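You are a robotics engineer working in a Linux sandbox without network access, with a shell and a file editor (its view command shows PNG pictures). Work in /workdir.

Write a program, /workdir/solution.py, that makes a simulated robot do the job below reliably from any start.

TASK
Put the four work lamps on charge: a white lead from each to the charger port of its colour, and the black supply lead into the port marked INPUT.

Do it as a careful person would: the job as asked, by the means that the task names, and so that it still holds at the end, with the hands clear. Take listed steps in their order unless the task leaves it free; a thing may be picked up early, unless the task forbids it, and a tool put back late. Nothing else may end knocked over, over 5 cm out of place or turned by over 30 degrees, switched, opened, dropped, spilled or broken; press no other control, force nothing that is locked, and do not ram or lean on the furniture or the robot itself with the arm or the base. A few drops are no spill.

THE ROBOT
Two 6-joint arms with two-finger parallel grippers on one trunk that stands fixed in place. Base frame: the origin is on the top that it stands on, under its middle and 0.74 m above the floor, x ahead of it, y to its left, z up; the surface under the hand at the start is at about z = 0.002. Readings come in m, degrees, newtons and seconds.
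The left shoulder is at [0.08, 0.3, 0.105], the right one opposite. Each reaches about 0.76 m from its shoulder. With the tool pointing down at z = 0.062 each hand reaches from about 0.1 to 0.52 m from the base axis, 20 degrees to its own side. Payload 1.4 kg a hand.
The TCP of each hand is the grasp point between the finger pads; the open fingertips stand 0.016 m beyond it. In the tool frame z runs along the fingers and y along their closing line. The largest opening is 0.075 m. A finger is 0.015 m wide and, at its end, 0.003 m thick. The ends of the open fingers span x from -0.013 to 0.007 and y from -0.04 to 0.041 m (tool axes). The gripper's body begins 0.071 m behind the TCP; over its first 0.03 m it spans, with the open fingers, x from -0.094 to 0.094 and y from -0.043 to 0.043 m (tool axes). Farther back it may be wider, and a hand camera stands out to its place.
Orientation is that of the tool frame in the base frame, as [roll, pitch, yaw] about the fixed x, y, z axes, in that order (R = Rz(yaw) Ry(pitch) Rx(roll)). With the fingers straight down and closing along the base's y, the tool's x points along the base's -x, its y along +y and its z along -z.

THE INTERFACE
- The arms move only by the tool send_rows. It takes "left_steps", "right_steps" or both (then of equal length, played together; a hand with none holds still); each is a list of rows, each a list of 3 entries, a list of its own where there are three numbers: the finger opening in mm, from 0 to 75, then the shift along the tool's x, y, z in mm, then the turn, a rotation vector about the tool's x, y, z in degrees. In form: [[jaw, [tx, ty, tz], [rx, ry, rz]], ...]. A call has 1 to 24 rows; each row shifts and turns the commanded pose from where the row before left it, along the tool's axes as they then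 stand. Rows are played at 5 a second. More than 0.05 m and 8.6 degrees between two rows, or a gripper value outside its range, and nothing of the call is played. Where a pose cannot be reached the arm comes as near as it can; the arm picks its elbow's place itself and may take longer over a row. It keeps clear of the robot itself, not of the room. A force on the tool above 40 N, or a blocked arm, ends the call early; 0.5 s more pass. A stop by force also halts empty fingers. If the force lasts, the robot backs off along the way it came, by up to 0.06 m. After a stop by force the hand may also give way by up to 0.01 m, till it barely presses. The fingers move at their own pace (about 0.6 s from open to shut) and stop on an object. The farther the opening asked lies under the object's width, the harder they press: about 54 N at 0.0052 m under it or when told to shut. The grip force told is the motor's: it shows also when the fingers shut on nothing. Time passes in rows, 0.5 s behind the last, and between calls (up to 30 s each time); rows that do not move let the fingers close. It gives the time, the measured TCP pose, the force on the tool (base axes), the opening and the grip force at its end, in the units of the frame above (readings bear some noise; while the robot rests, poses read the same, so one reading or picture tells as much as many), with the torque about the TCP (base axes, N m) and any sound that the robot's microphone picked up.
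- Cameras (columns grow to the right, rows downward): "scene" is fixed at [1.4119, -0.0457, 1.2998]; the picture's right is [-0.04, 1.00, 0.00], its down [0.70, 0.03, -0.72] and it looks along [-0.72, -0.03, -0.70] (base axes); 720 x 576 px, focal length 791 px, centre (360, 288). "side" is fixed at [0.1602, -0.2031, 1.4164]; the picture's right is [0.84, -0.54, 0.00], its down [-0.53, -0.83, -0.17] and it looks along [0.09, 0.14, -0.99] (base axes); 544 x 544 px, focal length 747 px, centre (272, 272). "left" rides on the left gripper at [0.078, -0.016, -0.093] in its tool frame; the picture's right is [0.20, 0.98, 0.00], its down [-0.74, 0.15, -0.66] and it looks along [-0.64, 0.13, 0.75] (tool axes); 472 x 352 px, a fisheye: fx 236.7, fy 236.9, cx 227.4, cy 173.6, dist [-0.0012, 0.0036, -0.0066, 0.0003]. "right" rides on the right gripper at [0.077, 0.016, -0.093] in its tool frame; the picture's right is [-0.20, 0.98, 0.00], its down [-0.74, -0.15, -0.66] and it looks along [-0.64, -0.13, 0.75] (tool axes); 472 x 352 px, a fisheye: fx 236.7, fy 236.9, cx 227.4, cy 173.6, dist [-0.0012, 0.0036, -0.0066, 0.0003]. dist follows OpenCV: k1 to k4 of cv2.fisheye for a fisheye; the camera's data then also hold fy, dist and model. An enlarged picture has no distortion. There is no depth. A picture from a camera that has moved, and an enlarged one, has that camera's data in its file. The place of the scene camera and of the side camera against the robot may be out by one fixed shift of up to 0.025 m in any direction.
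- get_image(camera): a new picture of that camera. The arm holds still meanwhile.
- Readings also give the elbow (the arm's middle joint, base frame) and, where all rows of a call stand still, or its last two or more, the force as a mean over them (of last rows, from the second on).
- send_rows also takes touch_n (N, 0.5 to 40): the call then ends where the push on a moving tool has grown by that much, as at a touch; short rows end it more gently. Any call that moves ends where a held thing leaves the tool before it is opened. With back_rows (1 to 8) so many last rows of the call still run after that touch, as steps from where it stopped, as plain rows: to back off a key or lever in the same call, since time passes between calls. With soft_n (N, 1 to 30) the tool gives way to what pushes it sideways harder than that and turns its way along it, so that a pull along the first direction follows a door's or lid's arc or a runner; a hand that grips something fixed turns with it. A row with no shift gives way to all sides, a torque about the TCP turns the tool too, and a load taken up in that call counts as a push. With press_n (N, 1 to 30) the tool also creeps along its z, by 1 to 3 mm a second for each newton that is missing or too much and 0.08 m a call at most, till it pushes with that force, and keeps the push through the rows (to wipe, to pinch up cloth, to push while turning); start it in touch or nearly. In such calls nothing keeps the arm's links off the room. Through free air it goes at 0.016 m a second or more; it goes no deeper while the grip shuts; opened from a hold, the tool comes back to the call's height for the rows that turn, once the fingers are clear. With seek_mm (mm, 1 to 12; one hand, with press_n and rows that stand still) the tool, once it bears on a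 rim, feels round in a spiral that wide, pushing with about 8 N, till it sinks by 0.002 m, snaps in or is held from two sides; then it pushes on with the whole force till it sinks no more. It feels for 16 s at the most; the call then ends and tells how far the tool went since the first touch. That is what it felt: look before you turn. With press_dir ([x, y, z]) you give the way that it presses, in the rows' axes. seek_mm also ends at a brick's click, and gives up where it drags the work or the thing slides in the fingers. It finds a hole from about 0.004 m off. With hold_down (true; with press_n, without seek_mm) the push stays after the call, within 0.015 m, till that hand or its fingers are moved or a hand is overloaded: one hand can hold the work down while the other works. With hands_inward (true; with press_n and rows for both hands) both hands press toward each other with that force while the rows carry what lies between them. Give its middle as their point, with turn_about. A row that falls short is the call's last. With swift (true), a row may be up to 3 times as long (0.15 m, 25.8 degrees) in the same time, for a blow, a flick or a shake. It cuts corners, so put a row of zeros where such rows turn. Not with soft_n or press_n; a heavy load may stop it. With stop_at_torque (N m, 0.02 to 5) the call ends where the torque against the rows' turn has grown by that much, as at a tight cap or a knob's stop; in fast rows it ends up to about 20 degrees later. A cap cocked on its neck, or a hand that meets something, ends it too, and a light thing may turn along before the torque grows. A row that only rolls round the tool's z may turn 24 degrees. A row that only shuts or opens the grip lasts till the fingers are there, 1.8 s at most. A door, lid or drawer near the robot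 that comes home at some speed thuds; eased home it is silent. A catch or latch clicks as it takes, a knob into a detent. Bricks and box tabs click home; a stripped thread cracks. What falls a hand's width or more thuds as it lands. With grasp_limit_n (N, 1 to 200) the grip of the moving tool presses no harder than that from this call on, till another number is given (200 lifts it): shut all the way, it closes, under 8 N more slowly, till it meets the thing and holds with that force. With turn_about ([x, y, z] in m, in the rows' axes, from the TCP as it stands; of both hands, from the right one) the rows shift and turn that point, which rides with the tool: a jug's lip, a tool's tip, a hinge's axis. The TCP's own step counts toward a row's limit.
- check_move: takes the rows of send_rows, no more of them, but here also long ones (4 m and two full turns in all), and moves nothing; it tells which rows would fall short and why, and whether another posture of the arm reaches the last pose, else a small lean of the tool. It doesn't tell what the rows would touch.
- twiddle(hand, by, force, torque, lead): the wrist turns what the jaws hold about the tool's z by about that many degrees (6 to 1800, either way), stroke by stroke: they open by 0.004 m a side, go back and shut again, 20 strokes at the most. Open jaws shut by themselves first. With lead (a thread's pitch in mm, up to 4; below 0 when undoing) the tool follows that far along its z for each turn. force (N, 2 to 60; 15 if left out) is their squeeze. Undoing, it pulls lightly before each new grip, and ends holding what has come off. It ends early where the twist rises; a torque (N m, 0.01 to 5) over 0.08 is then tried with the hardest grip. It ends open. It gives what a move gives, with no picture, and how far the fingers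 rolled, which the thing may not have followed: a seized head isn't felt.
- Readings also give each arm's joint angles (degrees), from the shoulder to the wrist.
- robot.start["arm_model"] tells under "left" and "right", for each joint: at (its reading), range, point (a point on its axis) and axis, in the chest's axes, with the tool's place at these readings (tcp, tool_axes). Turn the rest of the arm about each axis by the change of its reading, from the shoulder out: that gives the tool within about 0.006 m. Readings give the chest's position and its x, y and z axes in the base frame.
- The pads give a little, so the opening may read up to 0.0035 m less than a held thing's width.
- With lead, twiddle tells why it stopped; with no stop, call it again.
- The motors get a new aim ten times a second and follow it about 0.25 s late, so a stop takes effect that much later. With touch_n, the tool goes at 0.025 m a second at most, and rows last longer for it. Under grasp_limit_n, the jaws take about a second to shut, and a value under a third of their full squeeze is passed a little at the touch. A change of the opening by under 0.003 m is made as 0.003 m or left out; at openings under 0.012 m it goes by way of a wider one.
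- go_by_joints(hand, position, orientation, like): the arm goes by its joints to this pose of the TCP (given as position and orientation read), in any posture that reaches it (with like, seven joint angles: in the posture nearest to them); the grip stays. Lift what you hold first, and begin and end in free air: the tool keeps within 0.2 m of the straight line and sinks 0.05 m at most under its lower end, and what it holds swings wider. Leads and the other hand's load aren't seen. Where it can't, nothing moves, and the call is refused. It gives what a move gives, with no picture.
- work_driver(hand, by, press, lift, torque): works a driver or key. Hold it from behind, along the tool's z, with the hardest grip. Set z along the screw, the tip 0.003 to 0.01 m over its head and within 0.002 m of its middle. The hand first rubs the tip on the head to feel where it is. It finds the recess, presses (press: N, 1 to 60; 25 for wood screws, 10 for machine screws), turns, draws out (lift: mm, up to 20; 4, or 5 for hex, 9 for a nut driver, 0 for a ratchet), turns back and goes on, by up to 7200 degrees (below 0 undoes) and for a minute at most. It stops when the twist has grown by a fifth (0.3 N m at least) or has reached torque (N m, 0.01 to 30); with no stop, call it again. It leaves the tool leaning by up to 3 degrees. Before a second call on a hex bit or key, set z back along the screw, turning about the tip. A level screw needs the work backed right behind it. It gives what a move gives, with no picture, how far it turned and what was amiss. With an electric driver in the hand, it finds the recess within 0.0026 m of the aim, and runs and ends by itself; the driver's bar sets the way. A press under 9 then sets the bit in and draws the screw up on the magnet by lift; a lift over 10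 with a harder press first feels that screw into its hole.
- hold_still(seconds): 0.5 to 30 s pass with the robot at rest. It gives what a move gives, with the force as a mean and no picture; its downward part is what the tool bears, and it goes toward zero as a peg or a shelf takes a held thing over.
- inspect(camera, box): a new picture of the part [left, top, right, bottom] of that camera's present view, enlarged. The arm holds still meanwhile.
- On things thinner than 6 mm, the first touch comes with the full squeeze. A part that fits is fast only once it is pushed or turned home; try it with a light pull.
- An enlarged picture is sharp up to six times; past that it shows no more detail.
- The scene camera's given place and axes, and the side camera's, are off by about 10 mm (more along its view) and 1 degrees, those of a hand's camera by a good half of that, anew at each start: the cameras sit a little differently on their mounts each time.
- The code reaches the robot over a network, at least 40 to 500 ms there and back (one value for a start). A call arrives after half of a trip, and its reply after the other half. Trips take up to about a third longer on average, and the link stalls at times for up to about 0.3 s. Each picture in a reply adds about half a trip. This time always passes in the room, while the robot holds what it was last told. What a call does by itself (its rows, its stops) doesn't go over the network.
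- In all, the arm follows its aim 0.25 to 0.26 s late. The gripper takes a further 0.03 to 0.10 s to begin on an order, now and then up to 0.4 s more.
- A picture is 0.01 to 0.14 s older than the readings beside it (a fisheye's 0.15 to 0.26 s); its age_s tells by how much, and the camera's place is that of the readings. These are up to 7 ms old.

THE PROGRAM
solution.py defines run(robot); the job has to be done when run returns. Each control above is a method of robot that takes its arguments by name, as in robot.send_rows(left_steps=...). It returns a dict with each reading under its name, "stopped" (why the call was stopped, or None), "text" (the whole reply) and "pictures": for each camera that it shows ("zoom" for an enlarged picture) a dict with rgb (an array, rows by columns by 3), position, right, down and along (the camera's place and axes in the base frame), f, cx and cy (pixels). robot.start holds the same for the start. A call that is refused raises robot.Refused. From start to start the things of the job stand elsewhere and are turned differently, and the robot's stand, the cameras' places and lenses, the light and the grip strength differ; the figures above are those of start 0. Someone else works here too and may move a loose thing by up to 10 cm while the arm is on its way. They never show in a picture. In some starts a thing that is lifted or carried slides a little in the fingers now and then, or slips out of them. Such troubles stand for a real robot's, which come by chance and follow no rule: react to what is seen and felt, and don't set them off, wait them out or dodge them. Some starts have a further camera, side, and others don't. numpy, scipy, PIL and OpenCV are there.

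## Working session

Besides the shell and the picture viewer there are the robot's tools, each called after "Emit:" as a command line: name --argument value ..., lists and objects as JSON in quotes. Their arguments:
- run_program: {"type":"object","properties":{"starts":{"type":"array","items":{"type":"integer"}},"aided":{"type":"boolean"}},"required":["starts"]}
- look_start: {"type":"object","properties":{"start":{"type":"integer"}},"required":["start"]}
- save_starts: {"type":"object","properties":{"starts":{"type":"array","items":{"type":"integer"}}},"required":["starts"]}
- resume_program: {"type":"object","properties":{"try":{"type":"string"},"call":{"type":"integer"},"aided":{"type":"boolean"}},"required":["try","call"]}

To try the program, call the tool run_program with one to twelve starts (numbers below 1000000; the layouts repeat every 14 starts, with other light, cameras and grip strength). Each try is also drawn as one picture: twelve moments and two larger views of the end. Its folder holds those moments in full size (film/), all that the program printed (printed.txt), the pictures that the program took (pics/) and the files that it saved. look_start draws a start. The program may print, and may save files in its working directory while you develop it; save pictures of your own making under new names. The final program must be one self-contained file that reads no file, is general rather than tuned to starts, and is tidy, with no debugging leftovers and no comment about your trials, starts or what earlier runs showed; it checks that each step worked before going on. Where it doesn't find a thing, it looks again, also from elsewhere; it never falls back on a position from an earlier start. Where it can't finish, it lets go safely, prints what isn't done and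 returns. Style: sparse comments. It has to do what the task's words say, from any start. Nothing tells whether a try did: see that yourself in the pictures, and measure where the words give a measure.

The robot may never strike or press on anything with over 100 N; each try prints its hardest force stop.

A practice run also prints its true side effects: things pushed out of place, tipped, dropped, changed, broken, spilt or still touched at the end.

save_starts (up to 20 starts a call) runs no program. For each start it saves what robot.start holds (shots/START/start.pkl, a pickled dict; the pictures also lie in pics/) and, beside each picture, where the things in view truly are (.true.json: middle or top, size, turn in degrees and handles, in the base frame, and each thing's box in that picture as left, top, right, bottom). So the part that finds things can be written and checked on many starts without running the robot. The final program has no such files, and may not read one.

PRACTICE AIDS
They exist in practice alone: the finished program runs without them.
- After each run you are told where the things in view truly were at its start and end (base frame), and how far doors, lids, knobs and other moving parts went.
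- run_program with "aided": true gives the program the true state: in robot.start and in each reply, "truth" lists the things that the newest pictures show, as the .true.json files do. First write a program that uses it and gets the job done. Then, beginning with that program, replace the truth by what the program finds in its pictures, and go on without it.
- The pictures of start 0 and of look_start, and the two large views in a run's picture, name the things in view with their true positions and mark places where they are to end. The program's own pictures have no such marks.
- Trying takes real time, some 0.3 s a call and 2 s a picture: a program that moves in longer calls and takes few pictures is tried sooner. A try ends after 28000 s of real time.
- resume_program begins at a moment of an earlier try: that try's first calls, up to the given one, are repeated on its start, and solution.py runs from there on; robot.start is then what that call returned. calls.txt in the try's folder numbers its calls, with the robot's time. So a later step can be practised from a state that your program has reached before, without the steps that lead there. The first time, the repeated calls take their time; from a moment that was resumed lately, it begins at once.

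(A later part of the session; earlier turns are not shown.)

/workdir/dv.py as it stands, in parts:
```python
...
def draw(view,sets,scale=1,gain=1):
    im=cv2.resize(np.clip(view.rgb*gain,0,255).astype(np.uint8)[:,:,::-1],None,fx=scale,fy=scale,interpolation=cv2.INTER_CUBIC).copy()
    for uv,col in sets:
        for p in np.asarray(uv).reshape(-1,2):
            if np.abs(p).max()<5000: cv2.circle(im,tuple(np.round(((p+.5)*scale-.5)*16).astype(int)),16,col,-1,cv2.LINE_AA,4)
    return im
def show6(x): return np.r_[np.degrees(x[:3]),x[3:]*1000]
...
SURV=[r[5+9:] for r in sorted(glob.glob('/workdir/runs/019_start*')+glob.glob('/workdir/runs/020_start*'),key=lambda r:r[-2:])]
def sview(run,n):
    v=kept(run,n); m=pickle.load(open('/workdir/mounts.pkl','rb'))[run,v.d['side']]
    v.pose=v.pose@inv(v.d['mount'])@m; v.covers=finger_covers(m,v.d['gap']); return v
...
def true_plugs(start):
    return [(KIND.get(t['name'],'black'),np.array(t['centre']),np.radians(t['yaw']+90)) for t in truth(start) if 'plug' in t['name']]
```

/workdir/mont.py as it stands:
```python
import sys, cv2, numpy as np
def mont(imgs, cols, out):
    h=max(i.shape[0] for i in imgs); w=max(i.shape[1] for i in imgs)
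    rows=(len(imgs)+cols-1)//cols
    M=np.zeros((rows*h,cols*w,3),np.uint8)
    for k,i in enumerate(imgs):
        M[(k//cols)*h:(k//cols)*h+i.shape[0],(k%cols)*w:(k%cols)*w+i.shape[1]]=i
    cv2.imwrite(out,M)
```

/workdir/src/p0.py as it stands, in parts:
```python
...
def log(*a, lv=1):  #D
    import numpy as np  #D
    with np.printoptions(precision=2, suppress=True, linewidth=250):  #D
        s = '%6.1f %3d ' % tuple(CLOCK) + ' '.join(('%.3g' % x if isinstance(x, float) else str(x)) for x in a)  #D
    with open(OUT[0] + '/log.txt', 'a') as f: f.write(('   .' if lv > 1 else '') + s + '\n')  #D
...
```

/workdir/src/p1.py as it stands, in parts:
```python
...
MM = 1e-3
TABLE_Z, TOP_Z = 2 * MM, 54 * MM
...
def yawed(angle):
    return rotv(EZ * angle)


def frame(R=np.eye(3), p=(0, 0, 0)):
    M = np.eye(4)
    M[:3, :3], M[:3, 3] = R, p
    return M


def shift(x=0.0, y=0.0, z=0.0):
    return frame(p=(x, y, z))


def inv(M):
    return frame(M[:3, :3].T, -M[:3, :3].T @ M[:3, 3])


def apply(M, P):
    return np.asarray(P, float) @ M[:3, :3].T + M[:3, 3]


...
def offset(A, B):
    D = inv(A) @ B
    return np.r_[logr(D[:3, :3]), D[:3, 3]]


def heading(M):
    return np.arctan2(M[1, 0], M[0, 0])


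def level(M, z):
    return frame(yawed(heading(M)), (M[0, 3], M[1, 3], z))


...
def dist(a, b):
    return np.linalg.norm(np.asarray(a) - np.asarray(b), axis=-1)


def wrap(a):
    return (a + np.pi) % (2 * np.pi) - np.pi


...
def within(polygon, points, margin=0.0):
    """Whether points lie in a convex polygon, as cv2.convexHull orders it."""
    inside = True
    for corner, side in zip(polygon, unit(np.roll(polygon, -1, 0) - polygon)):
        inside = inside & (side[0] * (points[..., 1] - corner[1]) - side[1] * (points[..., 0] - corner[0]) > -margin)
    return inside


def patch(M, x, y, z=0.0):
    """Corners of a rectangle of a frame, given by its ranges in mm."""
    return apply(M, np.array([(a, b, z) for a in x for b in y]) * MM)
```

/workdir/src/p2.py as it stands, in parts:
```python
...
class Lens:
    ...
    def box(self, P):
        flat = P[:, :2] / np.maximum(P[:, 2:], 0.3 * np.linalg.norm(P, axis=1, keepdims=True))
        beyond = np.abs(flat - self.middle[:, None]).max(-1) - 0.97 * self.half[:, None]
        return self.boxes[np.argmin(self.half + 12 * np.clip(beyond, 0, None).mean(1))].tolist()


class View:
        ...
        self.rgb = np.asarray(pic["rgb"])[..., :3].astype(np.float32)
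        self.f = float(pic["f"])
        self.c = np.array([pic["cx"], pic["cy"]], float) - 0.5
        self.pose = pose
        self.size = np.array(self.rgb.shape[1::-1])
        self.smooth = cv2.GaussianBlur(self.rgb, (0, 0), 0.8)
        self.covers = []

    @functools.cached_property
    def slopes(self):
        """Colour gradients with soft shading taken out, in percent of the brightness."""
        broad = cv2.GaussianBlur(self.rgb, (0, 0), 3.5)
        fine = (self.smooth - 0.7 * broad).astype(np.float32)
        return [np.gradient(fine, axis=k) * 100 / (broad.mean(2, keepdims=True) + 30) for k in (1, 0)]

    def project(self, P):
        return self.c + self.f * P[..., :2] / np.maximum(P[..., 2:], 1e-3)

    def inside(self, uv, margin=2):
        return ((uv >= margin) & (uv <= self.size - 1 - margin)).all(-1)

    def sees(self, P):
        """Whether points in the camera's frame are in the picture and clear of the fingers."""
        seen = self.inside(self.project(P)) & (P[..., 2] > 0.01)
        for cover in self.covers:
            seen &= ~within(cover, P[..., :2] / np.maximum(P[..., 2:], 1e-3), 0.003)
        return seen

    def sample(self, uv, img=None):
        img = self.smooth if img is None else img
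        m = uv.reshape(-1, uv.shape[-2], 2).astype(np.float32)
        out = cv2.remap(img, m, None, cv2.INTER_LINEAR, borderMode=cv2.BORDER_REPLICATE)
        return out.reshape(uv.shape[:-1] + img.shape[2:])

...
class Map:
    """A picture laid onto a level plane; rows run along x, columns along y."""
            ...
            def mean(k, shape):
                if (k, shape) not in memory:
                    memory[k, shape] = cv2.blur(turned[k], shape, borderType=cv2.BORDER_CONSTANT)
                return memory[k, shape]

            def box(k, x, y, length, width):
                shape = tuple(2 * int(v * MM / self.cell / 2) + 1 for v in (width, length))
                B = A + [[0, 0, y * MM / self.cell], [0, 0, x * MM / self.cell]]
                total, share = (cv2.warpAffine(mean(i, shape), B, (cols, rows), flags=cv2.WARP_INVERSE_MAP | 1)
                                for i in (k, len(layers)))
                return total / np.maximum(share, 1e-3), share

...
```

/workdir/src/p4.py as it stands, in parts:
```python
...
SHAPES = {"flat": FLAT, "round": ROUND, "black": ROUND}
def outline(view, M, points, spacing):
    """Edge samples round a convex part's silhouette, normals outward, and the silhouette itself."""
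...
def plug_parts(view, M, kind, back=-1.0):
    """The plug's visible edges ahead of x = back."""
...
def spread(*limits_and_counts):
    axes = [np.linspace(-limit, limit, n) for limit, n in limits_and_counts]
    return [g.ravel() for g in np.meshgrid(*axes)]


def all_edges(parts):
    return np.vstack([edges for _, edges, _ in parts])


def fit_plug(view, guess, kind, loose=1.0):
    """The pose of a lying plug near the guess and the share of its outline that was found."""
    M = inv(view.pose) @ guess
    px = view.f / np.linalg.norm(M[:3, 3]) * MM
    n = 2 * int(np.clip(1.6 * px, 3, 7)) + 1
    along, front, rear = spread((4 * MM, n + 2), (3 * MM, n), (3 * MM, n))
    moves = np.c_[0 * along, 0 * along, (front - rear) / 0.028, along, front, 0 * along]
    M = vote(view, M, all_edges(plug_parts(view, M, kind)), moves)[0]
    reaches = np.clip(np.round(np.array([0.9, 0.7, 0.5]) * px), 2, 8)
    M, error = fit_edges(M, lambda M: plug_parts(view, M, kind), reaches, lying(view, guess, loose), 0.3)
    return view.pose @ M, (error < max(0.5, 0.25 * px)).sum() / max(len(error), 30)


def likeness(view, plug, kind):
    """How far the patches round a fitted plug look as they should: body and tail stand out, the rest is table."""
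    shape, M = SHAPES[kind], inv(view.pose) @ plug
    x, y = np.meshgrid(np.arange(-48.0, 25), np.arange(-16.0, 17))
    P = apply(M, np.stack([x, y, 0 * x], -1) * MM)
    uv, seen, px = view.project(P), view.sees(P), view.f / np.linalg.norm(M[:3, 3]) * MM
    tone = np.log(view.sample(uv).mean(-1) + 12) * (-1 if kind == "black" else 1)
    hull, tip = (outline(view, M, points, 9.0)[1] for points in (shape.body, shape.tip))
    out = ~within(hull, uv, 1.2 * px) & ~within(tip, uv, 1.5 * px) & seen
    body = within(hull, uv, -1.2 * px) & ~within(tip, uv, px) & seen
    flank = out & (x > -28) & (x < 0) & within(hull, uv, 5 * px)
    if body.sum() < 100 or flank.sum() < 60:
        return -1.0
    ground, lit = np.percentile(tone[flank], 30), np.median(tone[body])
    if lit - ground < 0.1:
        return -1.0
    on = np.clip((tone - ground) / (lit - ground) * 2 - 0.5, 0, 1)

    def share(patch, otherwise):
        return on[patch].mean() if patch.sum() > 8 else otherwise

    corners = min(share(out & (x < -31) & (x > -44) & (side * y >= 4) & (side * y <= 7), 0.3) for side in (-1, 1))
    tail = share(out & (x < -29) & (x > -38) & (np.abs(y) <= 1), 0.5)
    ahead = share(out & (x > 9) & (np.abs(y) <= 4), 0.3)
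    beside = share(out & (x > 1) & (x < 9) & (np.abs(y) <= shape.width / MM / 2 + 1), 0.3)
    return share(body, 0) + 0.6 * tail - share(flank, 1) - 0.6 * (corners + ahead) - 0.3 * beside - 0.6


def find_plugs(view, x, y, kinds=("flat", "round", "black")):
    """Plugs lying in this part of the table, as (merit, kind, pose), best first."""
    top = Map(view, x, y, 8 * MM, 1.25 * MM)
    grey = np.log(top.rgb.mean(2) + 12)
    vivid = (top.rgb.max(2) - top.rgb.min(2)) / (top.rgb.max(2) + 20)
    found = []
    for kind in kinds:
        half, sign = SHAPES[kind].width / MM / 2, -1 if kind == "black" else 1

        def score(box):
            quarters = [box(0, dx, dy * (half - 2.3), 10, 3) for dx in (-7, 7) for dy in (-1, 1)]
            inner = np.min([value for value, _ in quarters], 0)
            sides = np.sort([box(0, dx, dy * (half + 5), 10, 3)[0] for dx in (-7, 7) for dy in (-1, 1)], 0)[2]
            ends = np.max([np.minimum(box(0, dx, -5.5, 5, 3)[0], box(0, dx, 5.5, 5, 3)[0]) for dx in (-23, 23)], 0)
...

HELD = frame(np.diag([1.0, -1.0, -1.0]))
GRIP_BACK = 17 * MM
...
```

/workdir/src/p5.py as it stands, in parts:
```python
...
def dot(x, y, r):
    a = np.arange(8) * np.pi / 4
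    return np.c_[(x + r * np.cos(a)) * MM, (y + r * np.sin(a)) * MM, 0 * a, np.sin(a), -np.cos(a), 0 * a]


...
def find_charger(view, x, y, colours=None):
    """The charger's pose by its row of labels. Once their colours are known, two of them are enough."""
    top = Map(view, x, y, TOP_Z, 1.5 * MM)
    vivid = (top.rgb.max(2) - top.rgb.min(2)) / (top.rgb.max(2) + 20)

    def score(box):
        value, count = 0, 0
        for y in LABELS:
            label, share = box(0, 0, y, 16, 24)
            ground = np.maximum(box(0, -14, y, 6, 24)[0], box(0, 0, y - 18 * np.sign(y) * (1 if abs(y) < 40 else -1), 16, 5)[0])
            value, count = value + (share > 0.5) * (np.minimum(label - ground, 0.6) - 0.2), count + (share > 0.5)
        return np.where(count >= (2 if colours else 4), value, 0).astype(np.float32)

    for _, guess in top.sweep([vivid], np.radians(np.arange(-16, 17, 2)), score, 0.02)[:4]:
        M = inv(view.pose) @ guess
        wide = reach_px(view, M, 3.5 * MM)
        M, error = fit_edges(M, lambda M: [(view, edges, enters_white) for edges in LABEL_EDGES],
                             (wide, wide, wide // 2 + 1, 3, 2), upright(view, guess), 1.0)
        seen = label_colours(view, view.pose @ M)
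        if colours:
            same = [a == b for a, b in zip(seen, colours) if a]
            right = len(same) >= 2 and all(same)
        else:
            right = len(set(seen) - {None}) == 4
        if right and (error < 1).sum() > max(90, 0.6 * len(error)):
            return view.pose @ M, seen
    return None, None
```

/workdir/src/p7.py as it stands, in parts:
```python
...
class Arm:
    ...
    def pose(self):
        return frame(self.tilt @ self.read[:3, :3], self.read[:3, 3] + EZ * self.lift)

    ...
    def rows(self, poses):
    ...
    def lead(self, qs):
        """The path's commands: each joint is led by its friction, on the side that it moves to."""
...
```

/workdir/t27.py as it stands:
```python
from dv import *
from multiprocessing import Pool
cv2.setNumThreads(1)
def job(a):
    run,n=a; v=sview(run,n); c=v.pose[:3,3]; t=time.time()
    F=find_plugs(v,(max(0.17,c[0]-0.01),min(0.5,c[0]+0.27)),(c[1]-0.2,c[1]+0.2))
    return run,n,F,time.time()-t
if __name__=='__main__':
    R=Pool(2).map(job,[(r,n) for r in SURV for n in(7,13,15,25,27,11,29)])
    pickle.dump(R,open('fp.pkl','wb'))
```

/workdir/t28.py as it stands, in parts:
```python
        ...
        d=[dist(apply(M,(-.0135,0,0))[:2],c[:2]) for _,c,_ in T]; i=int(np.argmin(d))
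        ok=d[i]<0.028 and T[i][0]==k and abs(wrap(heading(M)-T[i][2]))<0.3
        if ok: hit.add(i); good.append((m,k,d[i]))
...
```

```bash
cd /workdir && python - <<'EOF'
s=open('src/p4.py').read()
a=s.index('def likeness('); b=s.index('HELD = frame')
new='''def likeness(view, plug, kind, table):
    """How far the patches round a fitted plug look as they should: body and tail stand out, the rest is table."""
    shape, M, sign = SHAPES[kind], inv(view.pose) @ plug, -1 if kind == "black" else 1
    x, y = np.meshgrid(np.arange(-48.0, 25), np.arange(-16.0, 17))
    P = apply(M, np.stack([x, y, 0 * x], -1) * MM)
    uv, seen, px = view.project(P), view.sees(P), view.f / np.linalg.norm(M[:3, 3]) * MM
    if seen[(x > -38) & (x < 0) & (np.abs(y) < 11)].mean() < 0.93:
        return -1.0
    tone = sign * (view.sample(uv, view.tone) - table)
    hull, tip = (outline(view, M, points, 9.0)[1] for points in (shape.body, shape.tip))
    out = ~within(hull, uv, 1.2 * px) & ~within(tip, uv, 1.5 * px) & seen
    body = within(hull, uv, -1.2 * px) & ~within(tip, uv, px) & seen
    flank = out & (x > -28) & (x < 0) & within(hull, uv, 5 * px)
    if body.sum() < 100 or flank.sum() < 60:
        return -1.0
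    ground, lit = np.percentile(tone[flank], 30), np.median(tone[body])
    if lit - ground < 0.15 or lit < -0.1 or not -0.8 < sign * ground < 0.4:
        return -1.0
    on = np.clip((tone - ground) / (lit - ground) * 2.5 - 0.5, 0, 1)

    def share(patch, otherwise):
        return on[patch].mean() if patch.sum() > 8 else otherwise

    corners = min(share(out & (x < -31) & (x > -44) & (side * y >= 4) & (side * y <= 7), 0.3) for side in (-1, 1))
    tail = share(out & (x < -29) & (x > -36) & (np.abs(y) <= 1), 0.5)
    ahead = share(out & (x > 9) & (np.abs(y) <= 4), 0.3)
    beside = share(out & (x > 1) & (x < 9) & (np.abs(y) <= shape.width / MM / 2 + 1), 0.3)
    return share(body, 0) + 0.6 * tail - share(flank, 1) - 0.6 * (corners + ahead) - 0.3 * beside - 0.6


def middle_of(plug):
    return apply(plug, (-14 * MM, 0, 0))


class Plug:
    """A loose plug; mate is the one at the other end of its lead."""

    def __init__(self, kind, pose, merit=0.0):
        self.kind, self.pose, self.merit, self.mate = kind, pose, merit, None

    @property
    def place(self):
        return middle_of(self.pose)[:2]


def find_plugs(view, x, y, kinds=tuple(SHAPES)):
    """Plugs lying in this part of the table, best first."""
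    top = Map(view, x, y, 8 * MM, 1.25 * MM)
    if top.seen.sum() < 500:
        return []
    table = np.median(top.tone[top.seen])
    found = []
    for kind in kinds:
        half, sign = SHAPES[kind].width / MM / 2, -1 if kind == "black" else 1

        def score(box):
            quarters = [box(0, dx, dy * (half - 2.3), 10, 3) for dx in (-7, 7) for dy in (-1, 1)]
            inner = np.min([value for value, _ in quarters], 0)
            sides = np.sort([box(0, dx, dy * (half + 6), 10, 3)[0] for dx in (-7, 7) for dy in (-1, 1)], 0)
            ends = np.max([np.minimum(box(0, dx, -5.5, 5, 3)[0], box(0, dx, 5.5, 5, 3)[0]) for dx in (-23, 23)], 0)
            clear = (np.min([share for _, share in quarters], 0) > 0.9) & (box(1, 0, 0, 24, 6)[0] < 0.33)
            clear &= sign * sides[1] < 0.4
            return np.where(clear, inner - np.maximum(sides[2], ends) - 0.08, 0).astype(np.float32)

        layers = [sign * (top.tone - table), top.vivid]
        for _, middle in top.sweep(layers, np.radians(np.arange(0, 180, 10)), score, 0.01)[:8]:
            middle[2, 3] = TABLE_Z + SHAPES[kind].height / 2
            for turn in (0, np.pi):
                guess = middle @ frame(yawed(turn)) @ shift(14 * MM)
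                if likeness(view, guess, kind, table) > -0.6:
                    M, share = fit_plug(view, guess, kind)
                    found.append(Plug(kind, M, share + likeness(view, M, kind, table)))
    kept = []
    # The top of a flat plug can pass for a round one, but not the other way round.
    for plug in sorted(found, key=lambda p: -p.merit - 0.45 * (p.kind == "flat")):
        if plug.merit > 0.6 and all(dist(plug.place, other.place) > 0.012 for other in kept):
            kept.append(plug)
    return kept


'''
s=s[:a]+new+s[b:]
open('src/p4.py','w').write(s)
s=open('src/p2.py').read()
s=s.replace('''    @functools.cached_property
    def slopes''','''    @functools.cached_property
    def tone(self):
        return np.log(self.smooth.mean(2) + 12)

    @functools.cached_property
    def slopes''')
s=s.replace('''view.sees(P)

    def sweep''','''view.sees(P)
        self.tone = np.log(self.rgb.mean(2) + 12)
        self.vivid = (self.rgb.max(2) - self.rgb.min(2)) / (self.rgb.max(2) + 20)

    def sweep''')
open('src/p2.py','w').write(s)
s=open('src/p5.py').read()
s=s.replace('''    vivid = (top.rgb.max(2) - top.rgb.min(2)) / (top.rgb.max(2) + 20)
''','').replace('top.sweep([vivid]','top.sweep([top.vivid]')
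open('src/p5.py','w').write(s)
s=open('t27.py').read()
s=s.replace('return run,n,F,','return run,n,[(p.merit,p.kind,p.pose) for p in F],')
open('t27.py','w').write(s)
s=open('t28.py').read()
s=s.replace('d[i]<0.028','d[i]<0.036')
open('t28.py','w').write(s)
EOF
time python t27.py && python t28.py
```

```text
good 264 bad 180 miss 22 time 2.6662001609802246
flat [1.05 1.19 1.4  1.62 1.9 ] [ 7.47 18.02 31.69]
round [0.71 0.84 1.19 1.46 1.71] [ 7.72 17.73 27.37]
black [0.95 1.16 1.33 1.4  1.58] [ 6.55 18.63 23.9 ]
[1.59 1.52 1.51 1.44 1.44 1.44 1.43 1.42 1.41 1.39 1.37 1.36 1.34 1.33 1.31 1.27 1.25 1.21 1.13 1.11 1.07 1.06 1.05 1.04 1.02 1.02 1.02 1.   0.98 0.98 0.95 0.95 0.94 0.94 0.94 0.91 0.91 0.91 0.9
 0.9 ]
real	2m16.898s
user	4m7.860s
sys	0m2.601s
```

View /workdir/v/a.png

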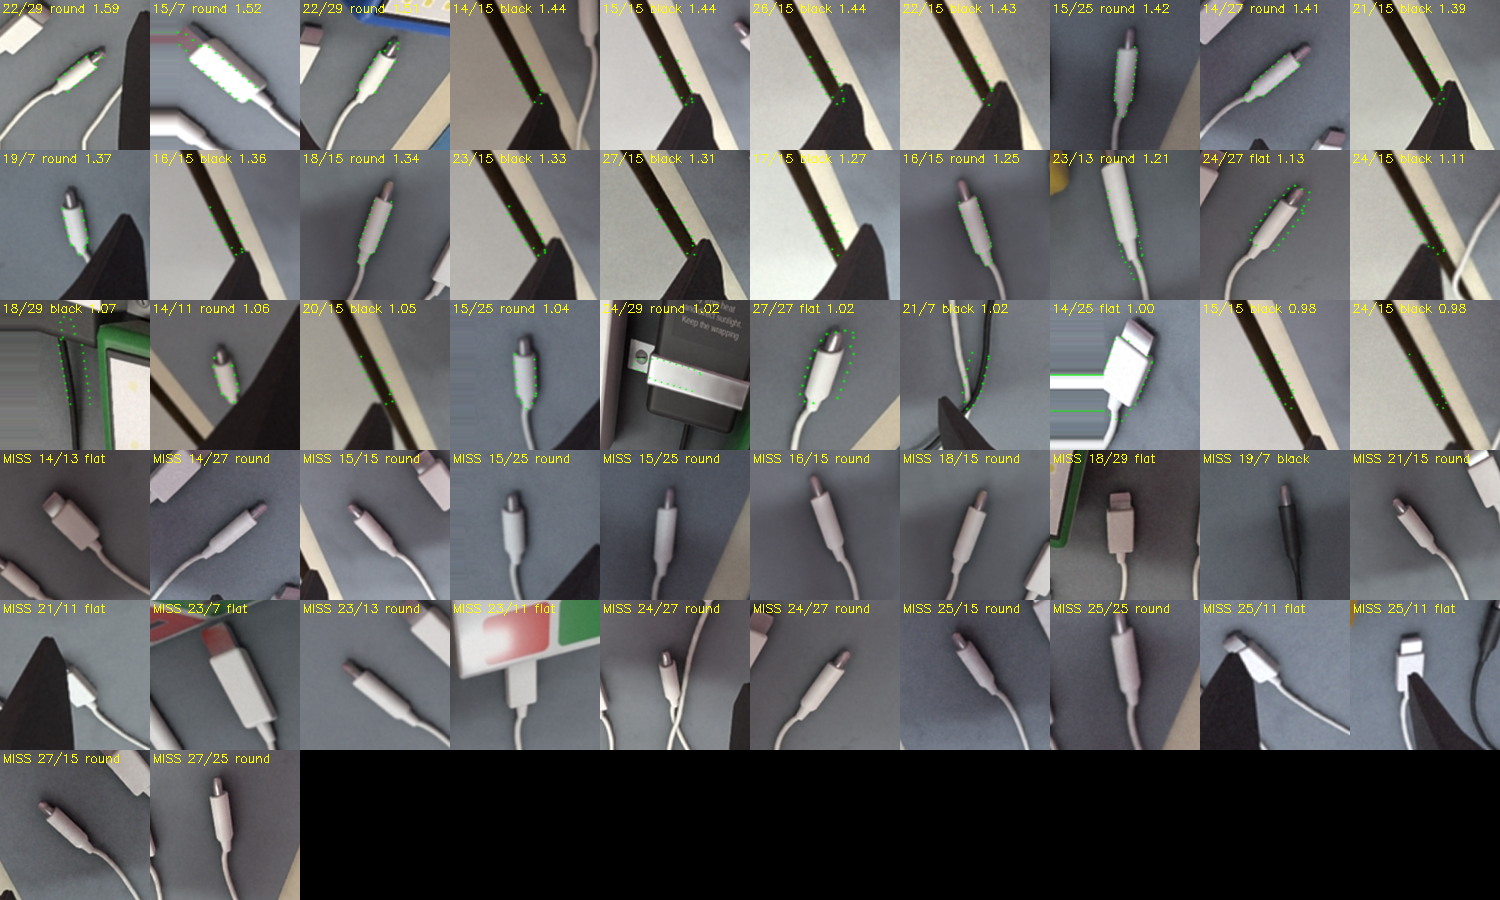

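```bash
cd /workdir && python - <<'EOF'
s=open('src/p4.py').read()
a=s.index('def likeness('); b=s.index('def middle_of')
new='''def traits(view, plug, kind):
    """Shares of the patches round a plug that stand out from the table like its body, or None."""
    shape, M, sign = SHAPES[kind], inv(view.pose) @ plug, -1 if kind == "black" else 1
    x, y = np.meshgrid(np.arange(-62.0, 35), np.arange(-22.0, 23))
    P = apply(M, np.stack([x, y, 0 * x], -1) * MM)
    uv, seen, px = view.project(P), view.sees(P), view.f / np.linalg.norm(M[:3, 3]) * MM
    if seen[(x > -44) & (x < 14) & (np.abs(y) < 11)].mean() < 0.95:
        return None
    tone = sign * view.sample(uv, view.tone)
    hull, tip = (outline(view, M, points, 9.0)[1] for points in (shape.body, shape.tip))
    out = ~within(hull, uv, 1.2 * px) & ~within(tip, uv, 1.5 * px) & seen
    body = within(hull, uv, -1.2 * px) & ~within(tip, uv, px) & seen
    flank = out & (x > -28) & (x < 0) & within(hull, uv, 4.5 * px)
    if body.sum() < 100 or flank.sum() < 60:
        return None
    ground = np.percentile(tone[flank], 35)
    contrast = np.median(tone[body]) - ground
    if contrast < 0.15:
        return None
    on = np.clip((tone - ground) / contrast * 2.5 - 0.4, 0, 1)
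    thin = np.clip((tone - ndimage.grey_opening(tone, (9, 9))) / contrast * 2.5 - 0.4, 0, 1) * seen

    def share(patch):
        return on[patch].mean() if patch.sum() > 8 else 0.3

    def cord(beyond):
        fan = (beyond > 3) & (beyond < 22) & (np.abs(y) < 4 + 0.7 * beyond)
        return (thin * fan).max(0)[fan.any(0)].mean()

    flanks = sorted(share(flank & (side * y > 0)) for side in (-1, 1))
    necks = sorted(share(out & (x < -31) & (x > -42) & (side * y >= 4) & (side * y <= 8)) for side in (-1, 1))
    relief = share(out & (x < -29) & (x > -36) & (np.abs(y) <= 1))
    nose = share(out & (x > 1) & (x < 14) & (np.abs(y) <= shape.width / MM / 2 + 1))
    return np.array([share(body), relief, cord(-35 - x), cord(x - 10), nose, *flanks, *necks, min(contrast,0.6)])


'''
s=s[:a]+new+s[b:]
a=s.index('def find_plugs('); b=s.index('HELD = frame')
new='''def plug_guesses(view, x, y, kinds):
    top = Map(view, x, y, 8 * MM, 1.25 * MM)
    for kind in kinds:
        half, sign = SHAPES[kind].width / MM / 2, -1 if kind == "black" else 1

        def score(box):
            quarters = [box(0, dx, dy * (half - 2.3), 10, 3) for dx in (-7, 7) for dy in (-1, 1)]
            inner = np.min([value for value, _ in quarters], 0)
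            sides = np.sort([box(0, dx, dy * (half + 6), 10, 3)[0] for dx in (-7, 7) for dy in (-1, 1)], 0)[2]
            ends = [np.minimum(box(0, dx, -5.5, 5, 3)[0], box(0, dx, 5.5, 5, 3)[0]) for dx in (-23, 23)]
            ends.append(np.minimum(box(0, -32, 0, 9, 7)[0], box(0, 32, 0, 9, 7)[0]))
            clear = (np.min([share for _, share in quarters], 0) > 0.9) & (box(1, 0, 0, 24, 6)[0] < 0.36)
            return np.where(clear, inner - np.max([sides, *ends], 0) - 0.06, 0).astype(np.float32)

        peaks = top.sweep([sign * top.tone, top.vivid], np.radians(np.arange(0, 180, 10)), score, 0.01)
        for (_, middle), turn in itertools.product(peaks[:12], (0, np.pi)):
            yield kind, level(middle, TABLE_Z + SHAPES[kind].height / 2) @ frame(yawed(turn)) @ shift(14 * MM)


'''
s=s[:a]+new+s[b:]
open('src/p4.py','w').write(s)
EOF
cat > t27.py <<'EOF'
from dv import *
from multiprocessing import Pool
cv2.setNumThreads(1)
def job(a):
    run,n=a; v=sview(run,n); c=v.pose[:3,3]; t=time.time(); F=[]
    for kind,g in plug_guesses(v,(max(0.15,c[0]-0.01),min(0.5,c[0]+0.27)),(c[1]-0.2,c[1]+0.2),SHAPES):
        t0=traits(v,g,kind)
        if t0 is None: continue
        M,share=fit_plug(v,g,kind); t1=traits(v,M,kind)
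        if t1 is not None: F.append((kind,M,share,t1,t0))
    return run,n,F,time.time()-t
if __name__=='__main__':
    R=Pool(2).map(job,[(r,n) for r in SURV for n in(7,13,15,25,27,11,29,31,17)])
    pickle.dump(R,open('fp.pkl','wb'))
EOF
cat > t31.py <<'EOF'
from dv import *
from scipy.optimize import minimize
R=pickle.load(open('fp.pkl','rb')); X=[];Y=[];K=[];X0=[]
for run,n,F,t in R:
    T=true_plugs(int(run[-2:])); best={}; rows=[]
    for j,(k,M,sh,t1,t0) in enumerate(F):
        d=[dist(apply(M,(-.0135,0,0))[:2],c[:2])+(kk!=k)+(abs(wrap(heading(M)-a))>0.3) for kk,c,a in T]; i=int(np.argmin(d))
        if d[i]<0.038:
            if i not in best or sh+t1[0]>best[i][0]: best[i]=(sh+t1[0],j)
        else: rows.append((j,0))
    rows+=[(j,1) for s,j in best.values() if s>1.3]
    for j,y in rows: X.append([1,F[j][2],*F[j][3]]); X0.append([1,0,*F[j][4]]); Y.append(y); K.append(F[j][0])
X,X0,Y,K=map(np.array,(X,X0,Y,K)); print(len(Y),Y.sum())
print('        one share body relief cord ahead nose fl0 fl1 n0 n1 contrast')
for k in SHAPES:
    for p in(2,50,98): print(k[:4],p,np.percentile(X[(Y==1)&(K==k)],p,axis=0))
f=lambda w:np.logaddexp(0,-(2*Y-1)*(X@w))@(1+3*Y)+0.03*(w[1:]**2).sum()
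w=minimize(f,np.zeros(X.shape[1])).x; print(w); s=X@w
print('pos',np.sort(s[Y==1])[:20]); print('neg',np.sort(s[Y==0])[::-1][:20])
s0=X0@w; print('pre pos',np.sort(s0[Y==1])[:10],'neg',np.percentile(s0[Y==0],[25,50,75,90]))
pickle.dump(w,open('w.pkl','wb'))
EOF
time python t27.py && python t31.py
```

```text
4095 343
        one share body relief cord ahead nose fl0 fl1 n0 n1 contrast
flat 2 [1.   0.53 0.83 0.3  0.56 0.   0.   0.   0.   0.   0.02 0.6 ]
flat 50 [1.   0.87 1.   1.   1.   0.   0.   0.   0.05 0.05 0.23 0.6 ]
flat 98 [1.   0.98 1.   1.   1.   0.16 0.43 0.04 0.61 0.4  0.72 0.6 ]
roun 2 [1.   0.55 0.9  0.3  0.55 0.   0.   0.   0.   0.   0.05 0.55]
roun 50 [1.   0.77 1.   1.   1.   0.   0.01 0.   0.11 0.11 0.33 0.6 ]
roun 98 [1.   0.9  1.   1.   1.   0.45 0.57 0.07 0.85 0.57 0.96 0.6 ]
blac 2 [1.   0.59 0.82 0.3  0.95 0.   0.   0.   0.11 0.   0.04 0.43]
blac 50 [1.   0.74 0.9  1.   1.   0.   0.01 0.   0.39 0.   0.11 0.59]
blac 98 [1.   0.87 0.98 1.   1.   0.25 0.38 0.03 0.56 0.03 0.37 0.6 ]
[-22.11  15.49   8.9    0.7    4.74  -5.85  -5.6   -3.08  -3.98  -6.31   3.97   3.65]
pos [-7.8  -4.17 -1.73 -1.27 -0.68 -0.62 -0.42 -0.4   0.39  0.39  0.45  1.05  1.08  1.08  1.19  1.2   1.27  1.29  1.44  1.52]
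neg [6.05 6.01 5.79 5.62 4.25 3.9  3.59 3.38 3.06 2.8  2.79 2.16 1.98 1.95 1.95 1.66 1.47 1.37 1.33 1.01]
pre pos [-16.19 -16.   -15.83 -15.6  -14.96 -14.68 -14.11 -14.03 -13.85 -13.79] neg [-20.04 -16.71 -12.75 -10.32]
real	3m16.399s
user	6m14.583s
sys	0m4.692s
```

```bash
cd /workdir && cat > t28.py <<'EOF'
from dv import *
R=pickle.load(open('fp.pkl','rb')); bad=[]; good=[]; miss=[]
W=eval(sys.argv[1]) if len(sys.argv)>1 else pickle.load(open('w.pkl','rb'))
def crop(v,M,txt,kind=None):
    P=apply(inv(v.pose),middle_of(M)); uv=v.project(P); s=v.f/np.linalg.norm(P)*0.05
    im=draw(v,[(v.project(apply(inv(v.pose)@M,all_edges(plug_parts(v,inv(v.pose)@M,kind))[::3,:3])),(0,255,0))] if kind else [],2)
    im=cv2.resize(cv2.getRectSubPix(im,(int(4*s),int(4*s)),tuple(map(float,2*uv))),(150,150),interpolation=cv2.INTER_AREA); cv2.putText(im,txt,(2,12),0,.4,(0,255,255),1); return im
for run,n,F0,t in R:
    v=sview(run,n); T=true_plugs(int(run[-2:])); hit=set(); F=[]
    for m,k,M in sorted([(np.dot(W,[1,sh,*t1]),k,M) for k,M,sh,t1,t0 in F0],key=lambda f:-f[0]-3*(f[1]=='flat')):
        if m>-1 and all(dist(middle_of(M),middle_of(o[2]))>0.014 for o in F): F.append((m,k,M))
    for m,k,M in F:
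        d=[dist(apply(M,(-.0135,0,0))[:2],c[:2]) for _,c,_ in T]; i=int(np.argmin(d))
        ok=d[i]<0.038 and T[i][0]==k and abs(wrap(heading(M)-T[i][2]))<0.3
        if ok: hit.add(i); good.append((m,k,d[i]))
        else: bad.append((m,crop(v,M,'%s/%d %s %.1f'%(run[-2:],n,k,m),k)))
    for i,(k,c,a) in enumerate(T):
        M=frame(yawed(a),c)@shift(.0135); P=apply(inv(v.pose),patch(M,(-55,28),(-25,25)))
        if i not in hit and v.sees(P).all() and v.sees(apply(inv(v.pose),c)) and c[0]-v.pose[0,3]<0.24 and abs(c[1]-v.pose[1,3])<.17: miss.append(crop(v,M,'MISS %s/%d %s'%(run[-2:],n,k)))
print('good',len(good),'bad',len(bad),'miss',len(miss),'time',np.mean([r[3] for r in R]))
for k in SHAPES: print(k,np.percentile([g[0] for g in good if g[1]==k],[0,5,25,50,95]))
mont([b[1] for b in sorted(bad,key=lambda b:-b[0])[:20]]+miss[:20],10,'v/a.png')
EOF
python t28.py
```

```text
good 336 bad 32 miss 12 time 3.014927699452355
flat [-0.42  1.97  5.48  6.65  9.56]
round [-0.68  1.33  3.41  4.58  7.85]
black [0.39 1.4  2.66 3.25 4.93]
```

View /workdir/v/a.png

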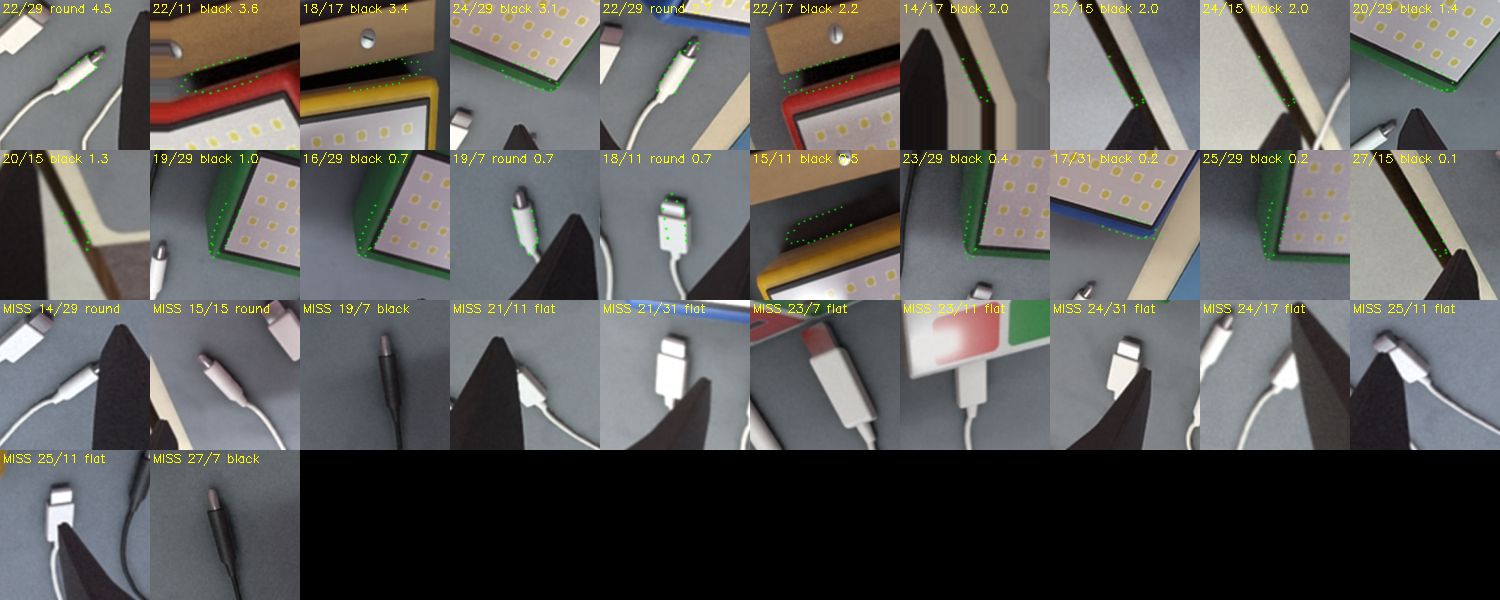

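```bash
cd /workdir && cat > t32.py <<'EOF'
from dv import *
R=pickle.load(open('fp.pkl','rb')); W=pickle.load(open('w.pkl','rb'))
rows={0:[],1:[]}
for run,n,F,t in R:
    T=true_plugs(int(run[-2:])); v=None
    for k,M,sh,t1,t0 in F:
        d=min(dist(apply(M,(-.0135,0,0))[:2],c[:2])+(kk!=k)+(abs(wrap(heading(M)-a))>0.3) for kk,c,a in T); s=W@[1,sh,*t1]
        if (run[-2:],n) in(('19',7),('27',7),('15',15)) and d<0.038: print(run,n,k,round(s,1),round(sh,2),t1)
        if s>-2 and k=='black':
            v=v or sview(run,n); x,y=np.meshgrid(np.arange(-26,-1,3),[9,11,13]); o=[]
            for side in(-1,1):
                o.append(np.median(v.sample(v.project(apply(inv(v.pose)@M,np.stack([x,side*y,0*x],-1)*MM))).reshape(-1,3),0))
            b=np.median(v.sample(v.project(apply(inv(v.pose)@M,np.stack([x,y-11,0*x],-1)*MM))).reshape(-1,3),0)
            tp=v.sample(v.project(apply(inv(v.pose)@M,np.array([[[2,0,2],[4,0,2],[6,0,2]]])*MM))).mean()
            o=np.log(np.array(o)+12); rows[int(d<0.038)].append([np.abs(o[0]-o[1]).max(),np.ptp(o,axis=1).max(),o.mean()-np.log(b.mean()+12),np.log(tp+12)-np.log(b.mean()+12)])
for y in rows: print(y,len(rows[y])); print(np.percentile(rows[y],[0,5,25,50,75,95,100],axis=0).T)
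print(np.array(rows[0]).T)
EOF
python t32.py
```

```text
020_start15 15 flat 6.8 0.9 [1.   1.   0.88 0.   0.05 0.02 0.14 0.23 0.34 0.6 ]
020_start15 15 flat 8.5 0.87 [1.   1.   1.   0.   0.   0.   0.02 0.03 0.21 0.6 ]
020_start15 15 round 6.2 0.75 [1.   1.   1.   0.   0.   0.   0.   0.1  0.19 0.6 ]
020_start19 7 flat 8.7 0.97 [1.   1.   1.   0.   0.1  0.   0.02 0.03 0.04 0.6 ]
020_start19 7 flat 7.8 0.91 [1.   0.3  1.   0.   0.   0.   0.01 0.06 0.06 0.6 ]
020_start19 7 black -5.5 0.34 [0.95 0.44 1.   0.52 0.33 0.01 0.43 0.   0.72 0.45]
020_start27 7 flat 6.6 0.89 [0.86 1.   0.99 0.   0.09 0.   0.32 0.09 0.51 0.6 ]
020_start27 7 flat 5.9 0.86 [0.9  1.   0.95 0.   0.06 0.01 0.29 0.14 0.43 0.6 ]
020_start27 7 round 4.9 0.85 [0.98 1.   0.82 0.   0.32 0.   0.61 0.09 0.77 0.6 ]
020_start27 7 black -1.3 0.35 [0.85 0.93 1.   0.   0.   0.16 0.25 0.   0.51 0.53]
020_start27 7 black -1.3 0.54 [0.94 0.64 1.   0.35 0.23 0.   0.5  0.   0.59 0.5 ]
0 49
[[ 0.    0.1   0.11  0.29  0.51  0.89  1.11]
 [ 0.01  0.08  0.12  0.16  0.44  1.09  1.21]
 [ 0.2   0.35  0.61  1.43  1.62  1.95  2.03]
 [-0.3  -0.08  0.08  0.12  0.23  1.09  1.41]]
1 32
[[0.01 0.02 0.03 0.05 0.09 0.14 0.2 ]
 [0.04 0.04 0.07 0.08 0.1  0.15 0.16]
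 [0.38 0.41 0.47 0.75 0.96 1.02 1.04]
 [0.1  0.17 0.56 0.68 0.75 0.93 1.03]]
[[ 0.13  0.59  0.88  0.29  1.11  0.11  0.34  0.56  0.15  0.    0.17  0.63  0.37  0.48  0.42  1.03  0.12  0.1   0.1   0.47  0.1   0.1   0.11  0.13  0.58  0.32  0.61  0.61  0.51  0.14  0.11  0.76
   0.11  0.09  0.38  0.42  0.12  0.1   0.9   0.47  0.52  0.24  0.12  0.14  0.1   0.29  0.31  0.13  0.1 ]
 [ 0.21  1.01  0.49  0.13  0.41  0.13  1.04  0.09  0.11  0.01  0.11  0.66  1.09  1.21  1.17  0.38  0.13  0.15  0.19  0.12  0.09  0.16  0.15  0.17  1.09  0.19  0.57  1.09  0.98  0.17  0.15  0.09
   0.16  0.17  0.1   0.11  0.08  0.06  0.27  0.33  0.08  0.44  0.12  0.17  0.15  0.07  0.49  0.13  0.12]
 [ 1.48  0.65  1.36  0.74  0.32  1.65  1.91  0.57  1.57  0.61  0.45  0.6   1.97  2.03  1.99  0.34  1.6   1.35  1.56  0.69  0.68  1.67  1.58  1.65  1.62  0.58  0.2   1.63  1.8   1.66  1.67  0.44
   1.51  1.59  0.74  0.64  1.57  1.26  0.37  0.74  0.63  0.48  1.43  1.66  1.62  0.41  0.38  1.54  1.5 ]
 [ 0.08  0.16  0.06  0.35  0.17  0.05 -0.3   0.23 -0.05  0.43  0.31  0.78  0.98  0.02  1.31  0.19  0.08  0.26 -0.02  0.09  0.1   0.03  0.09  0.12  1.17  0.19  0.22  1.41 -0.13  0.03  0.13  0.32
   0.17  0.09  0.12  0.05  0.11  0.26  0.14  0.68  0.08  0.08 -0.1   0.1   0.1   0.2   0.23  0.03  0.08]]
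```

```bash
cd /workdir && python - <<'EOF'
s=open('src/p4.py').read()
s=s.replace('''    along, front, rear = spread((4 * MM, n + 2), (3 * MM, n), (3 * MM, n))''','''    along, front, rear = spread((7 * MM, 2 * n + 1), (3 * MM, n), (3 * MM, n))''')
s=s.replace('''    if contrast < 0.15:
        return None
''','''    left, right = (np.log(np.median(view.sample(uv)[flank & (side * y > 0)], 0) + 12) for side in (-1, 1))
    shadow = contrast > 1.3 or np.abs(left - right).max() > 0.5 or max(np.ptp(left), np.ptp(right)) > 0.3
    if contrast < 0.15 or (shadow and kind == "black"):
        return None
''')
s=s.replace("if body.sum() < 100 or flank.sum() < 60:","if body.sum() < 100 or min((flank & (y > 0)).sum(), (flank & (y < 0)).sum()) < 20:")
s=s.replace("peaks[:12]","peaks[:16]")
open('src/p4.py','w').write(s)
s=open('t27.py').read()
s=s.replace("if t0 is None: continue","if t0 is None or t0[0]<0.6 or t0[2]<0.2: continue")
open('t27.py','w').write(s)
EOF
time python t27.py && python t31.py | tail -5 && python t28.py "[-17,14,8,1,5,-6,-4,-3,-3,-4,0,0]"
```

```text
blac 98 [1.   0.85 0.98 1.   1.   0.16 0.46 0.03 0.7  0.02 0.26 0.6 ]
[-22.61  15.78   9.37   0.89   3.66  -4.02  -1.99  -4.91  -4.78  -2.83   1.47   6.09]
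pos [-4.35 -2.23 -0.75 -0.52  0.1   0.6   1.22  1.43  1.63  1.74  1.78  1.88  2.05  2.07  2.09  2.15  2.24  2.25  2.25  2.28]
neg [ 6.47  6.24  6.16  5.97  4.93  4.87  4.13  3.03  2.25  1.31  1.07  1.03  0.27  0.03 -0.07 -0.11 -0.12 -0.17 -0.18 -0.19]
pre pos [-13.61 -13.55 -13.41 -13.2  -12.52 -12.34 -11.94 -11.81 -11.79 -11.79] neg [-15.7  -13.18 -11.45  -9.79]
good 336 bad 12 miss 13 time 2.433887010528928
flat [ 0.94  3.01  5.77  7.43 10.07]
round [-0.97  1.72  4.1   5.27  8.26]
black [2.52 3.04 4.27 5.13 6.33]
real	2m35.016s
user	5m2.351s
sys	0m4.105s
```

View /workdir/v/a.png

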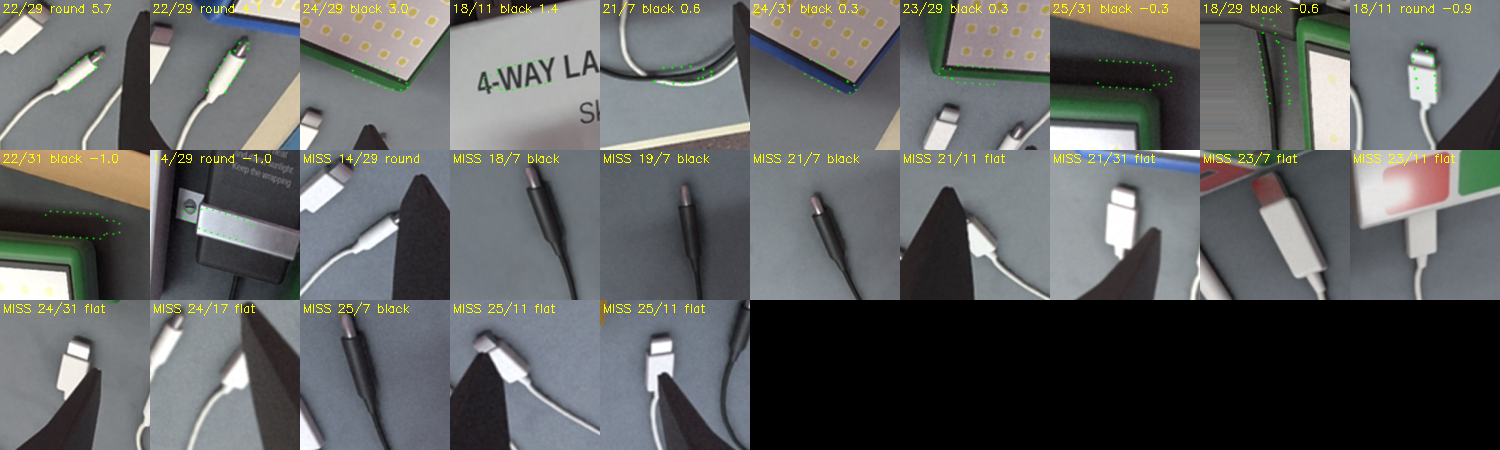

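```bash
cd /workdir && cat > t33.py <<'EOF'
from dv import *
W=np.array([-17,14,8,1,5,-6,-4,-3,-3,-4,0,0]); ims=[]
for s in(18,19,21,25):
    v=sview(SURV[s-14],7); c=v.pose[:3,3]; k,cc,a=[t for t in true_plugs(s) if t[0]=='black'][0]
    for i,(kind,g) in enumerate(plug_guesses(v,(max(0.15,c[0]-0.01),min(0.5,c[0]+0.27)),(c[1]-0.2,c[1]+0.2),['black'])):
        if dist(middle_of(g)[:2],cc[:2])<0.035 and abs(wrap(heading(g)-a))<.5:
            t0=traits(v,g,kind); M,sh=fit_plug(v,g,kind); t1=traits(v,M,kind)
            print(s,i,t0,round(sh,2),t1,show6(offset(g,M)))
            P=apply(inv(v.pose),middle_of(M)); uv=v.project(P)
            im=draw(v,[(v.project(apply(inv(v.pose)@X,all_edges(plug_parts(v,inv(v.pose)@X,kind))[:,:3])),col) for X,col in((M,(0,255,0)),(g,(0,0,255)))],3,2)
            ims.append(cv2.getRectSubPix(im,(300,330),tuple(map(float,3*uv))))
mont(ims,5,'v/a.png')
EOF
python t33.py
```

```text
18 0 None 0.86 [0.84 1.   1.   0.   0.   0.   0.44 0.   0.11 0.6 ] [ 0.07 -0.01  1.93  0.94  2.61 -0.92]
19 3 [0.95 0.38 1.   0.37 0.14 0.01 0.54 0.   0.88 0.42] 0.34 [0.95 0.44 1.   0.52 0.33 0.01 0.43 0.   0.72 0.45] [ 0.11  0.17 -3.85 -1.66 -1.12  0.75]
21 1 None 0.79 [0.86 1.   1.   0.   0.   0.   0.39 0.01 0.16 0.6 ] [-0.    0.03  0.94 -0.05  2.29 -0.68]
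25 0 None 0.75 [0.83 1.   1.   0.   0.08 0.   0.51 0.   0.1  0.6 ] [-0.16  0.11  0.02  0.84  1.63 -0.5 ]
```

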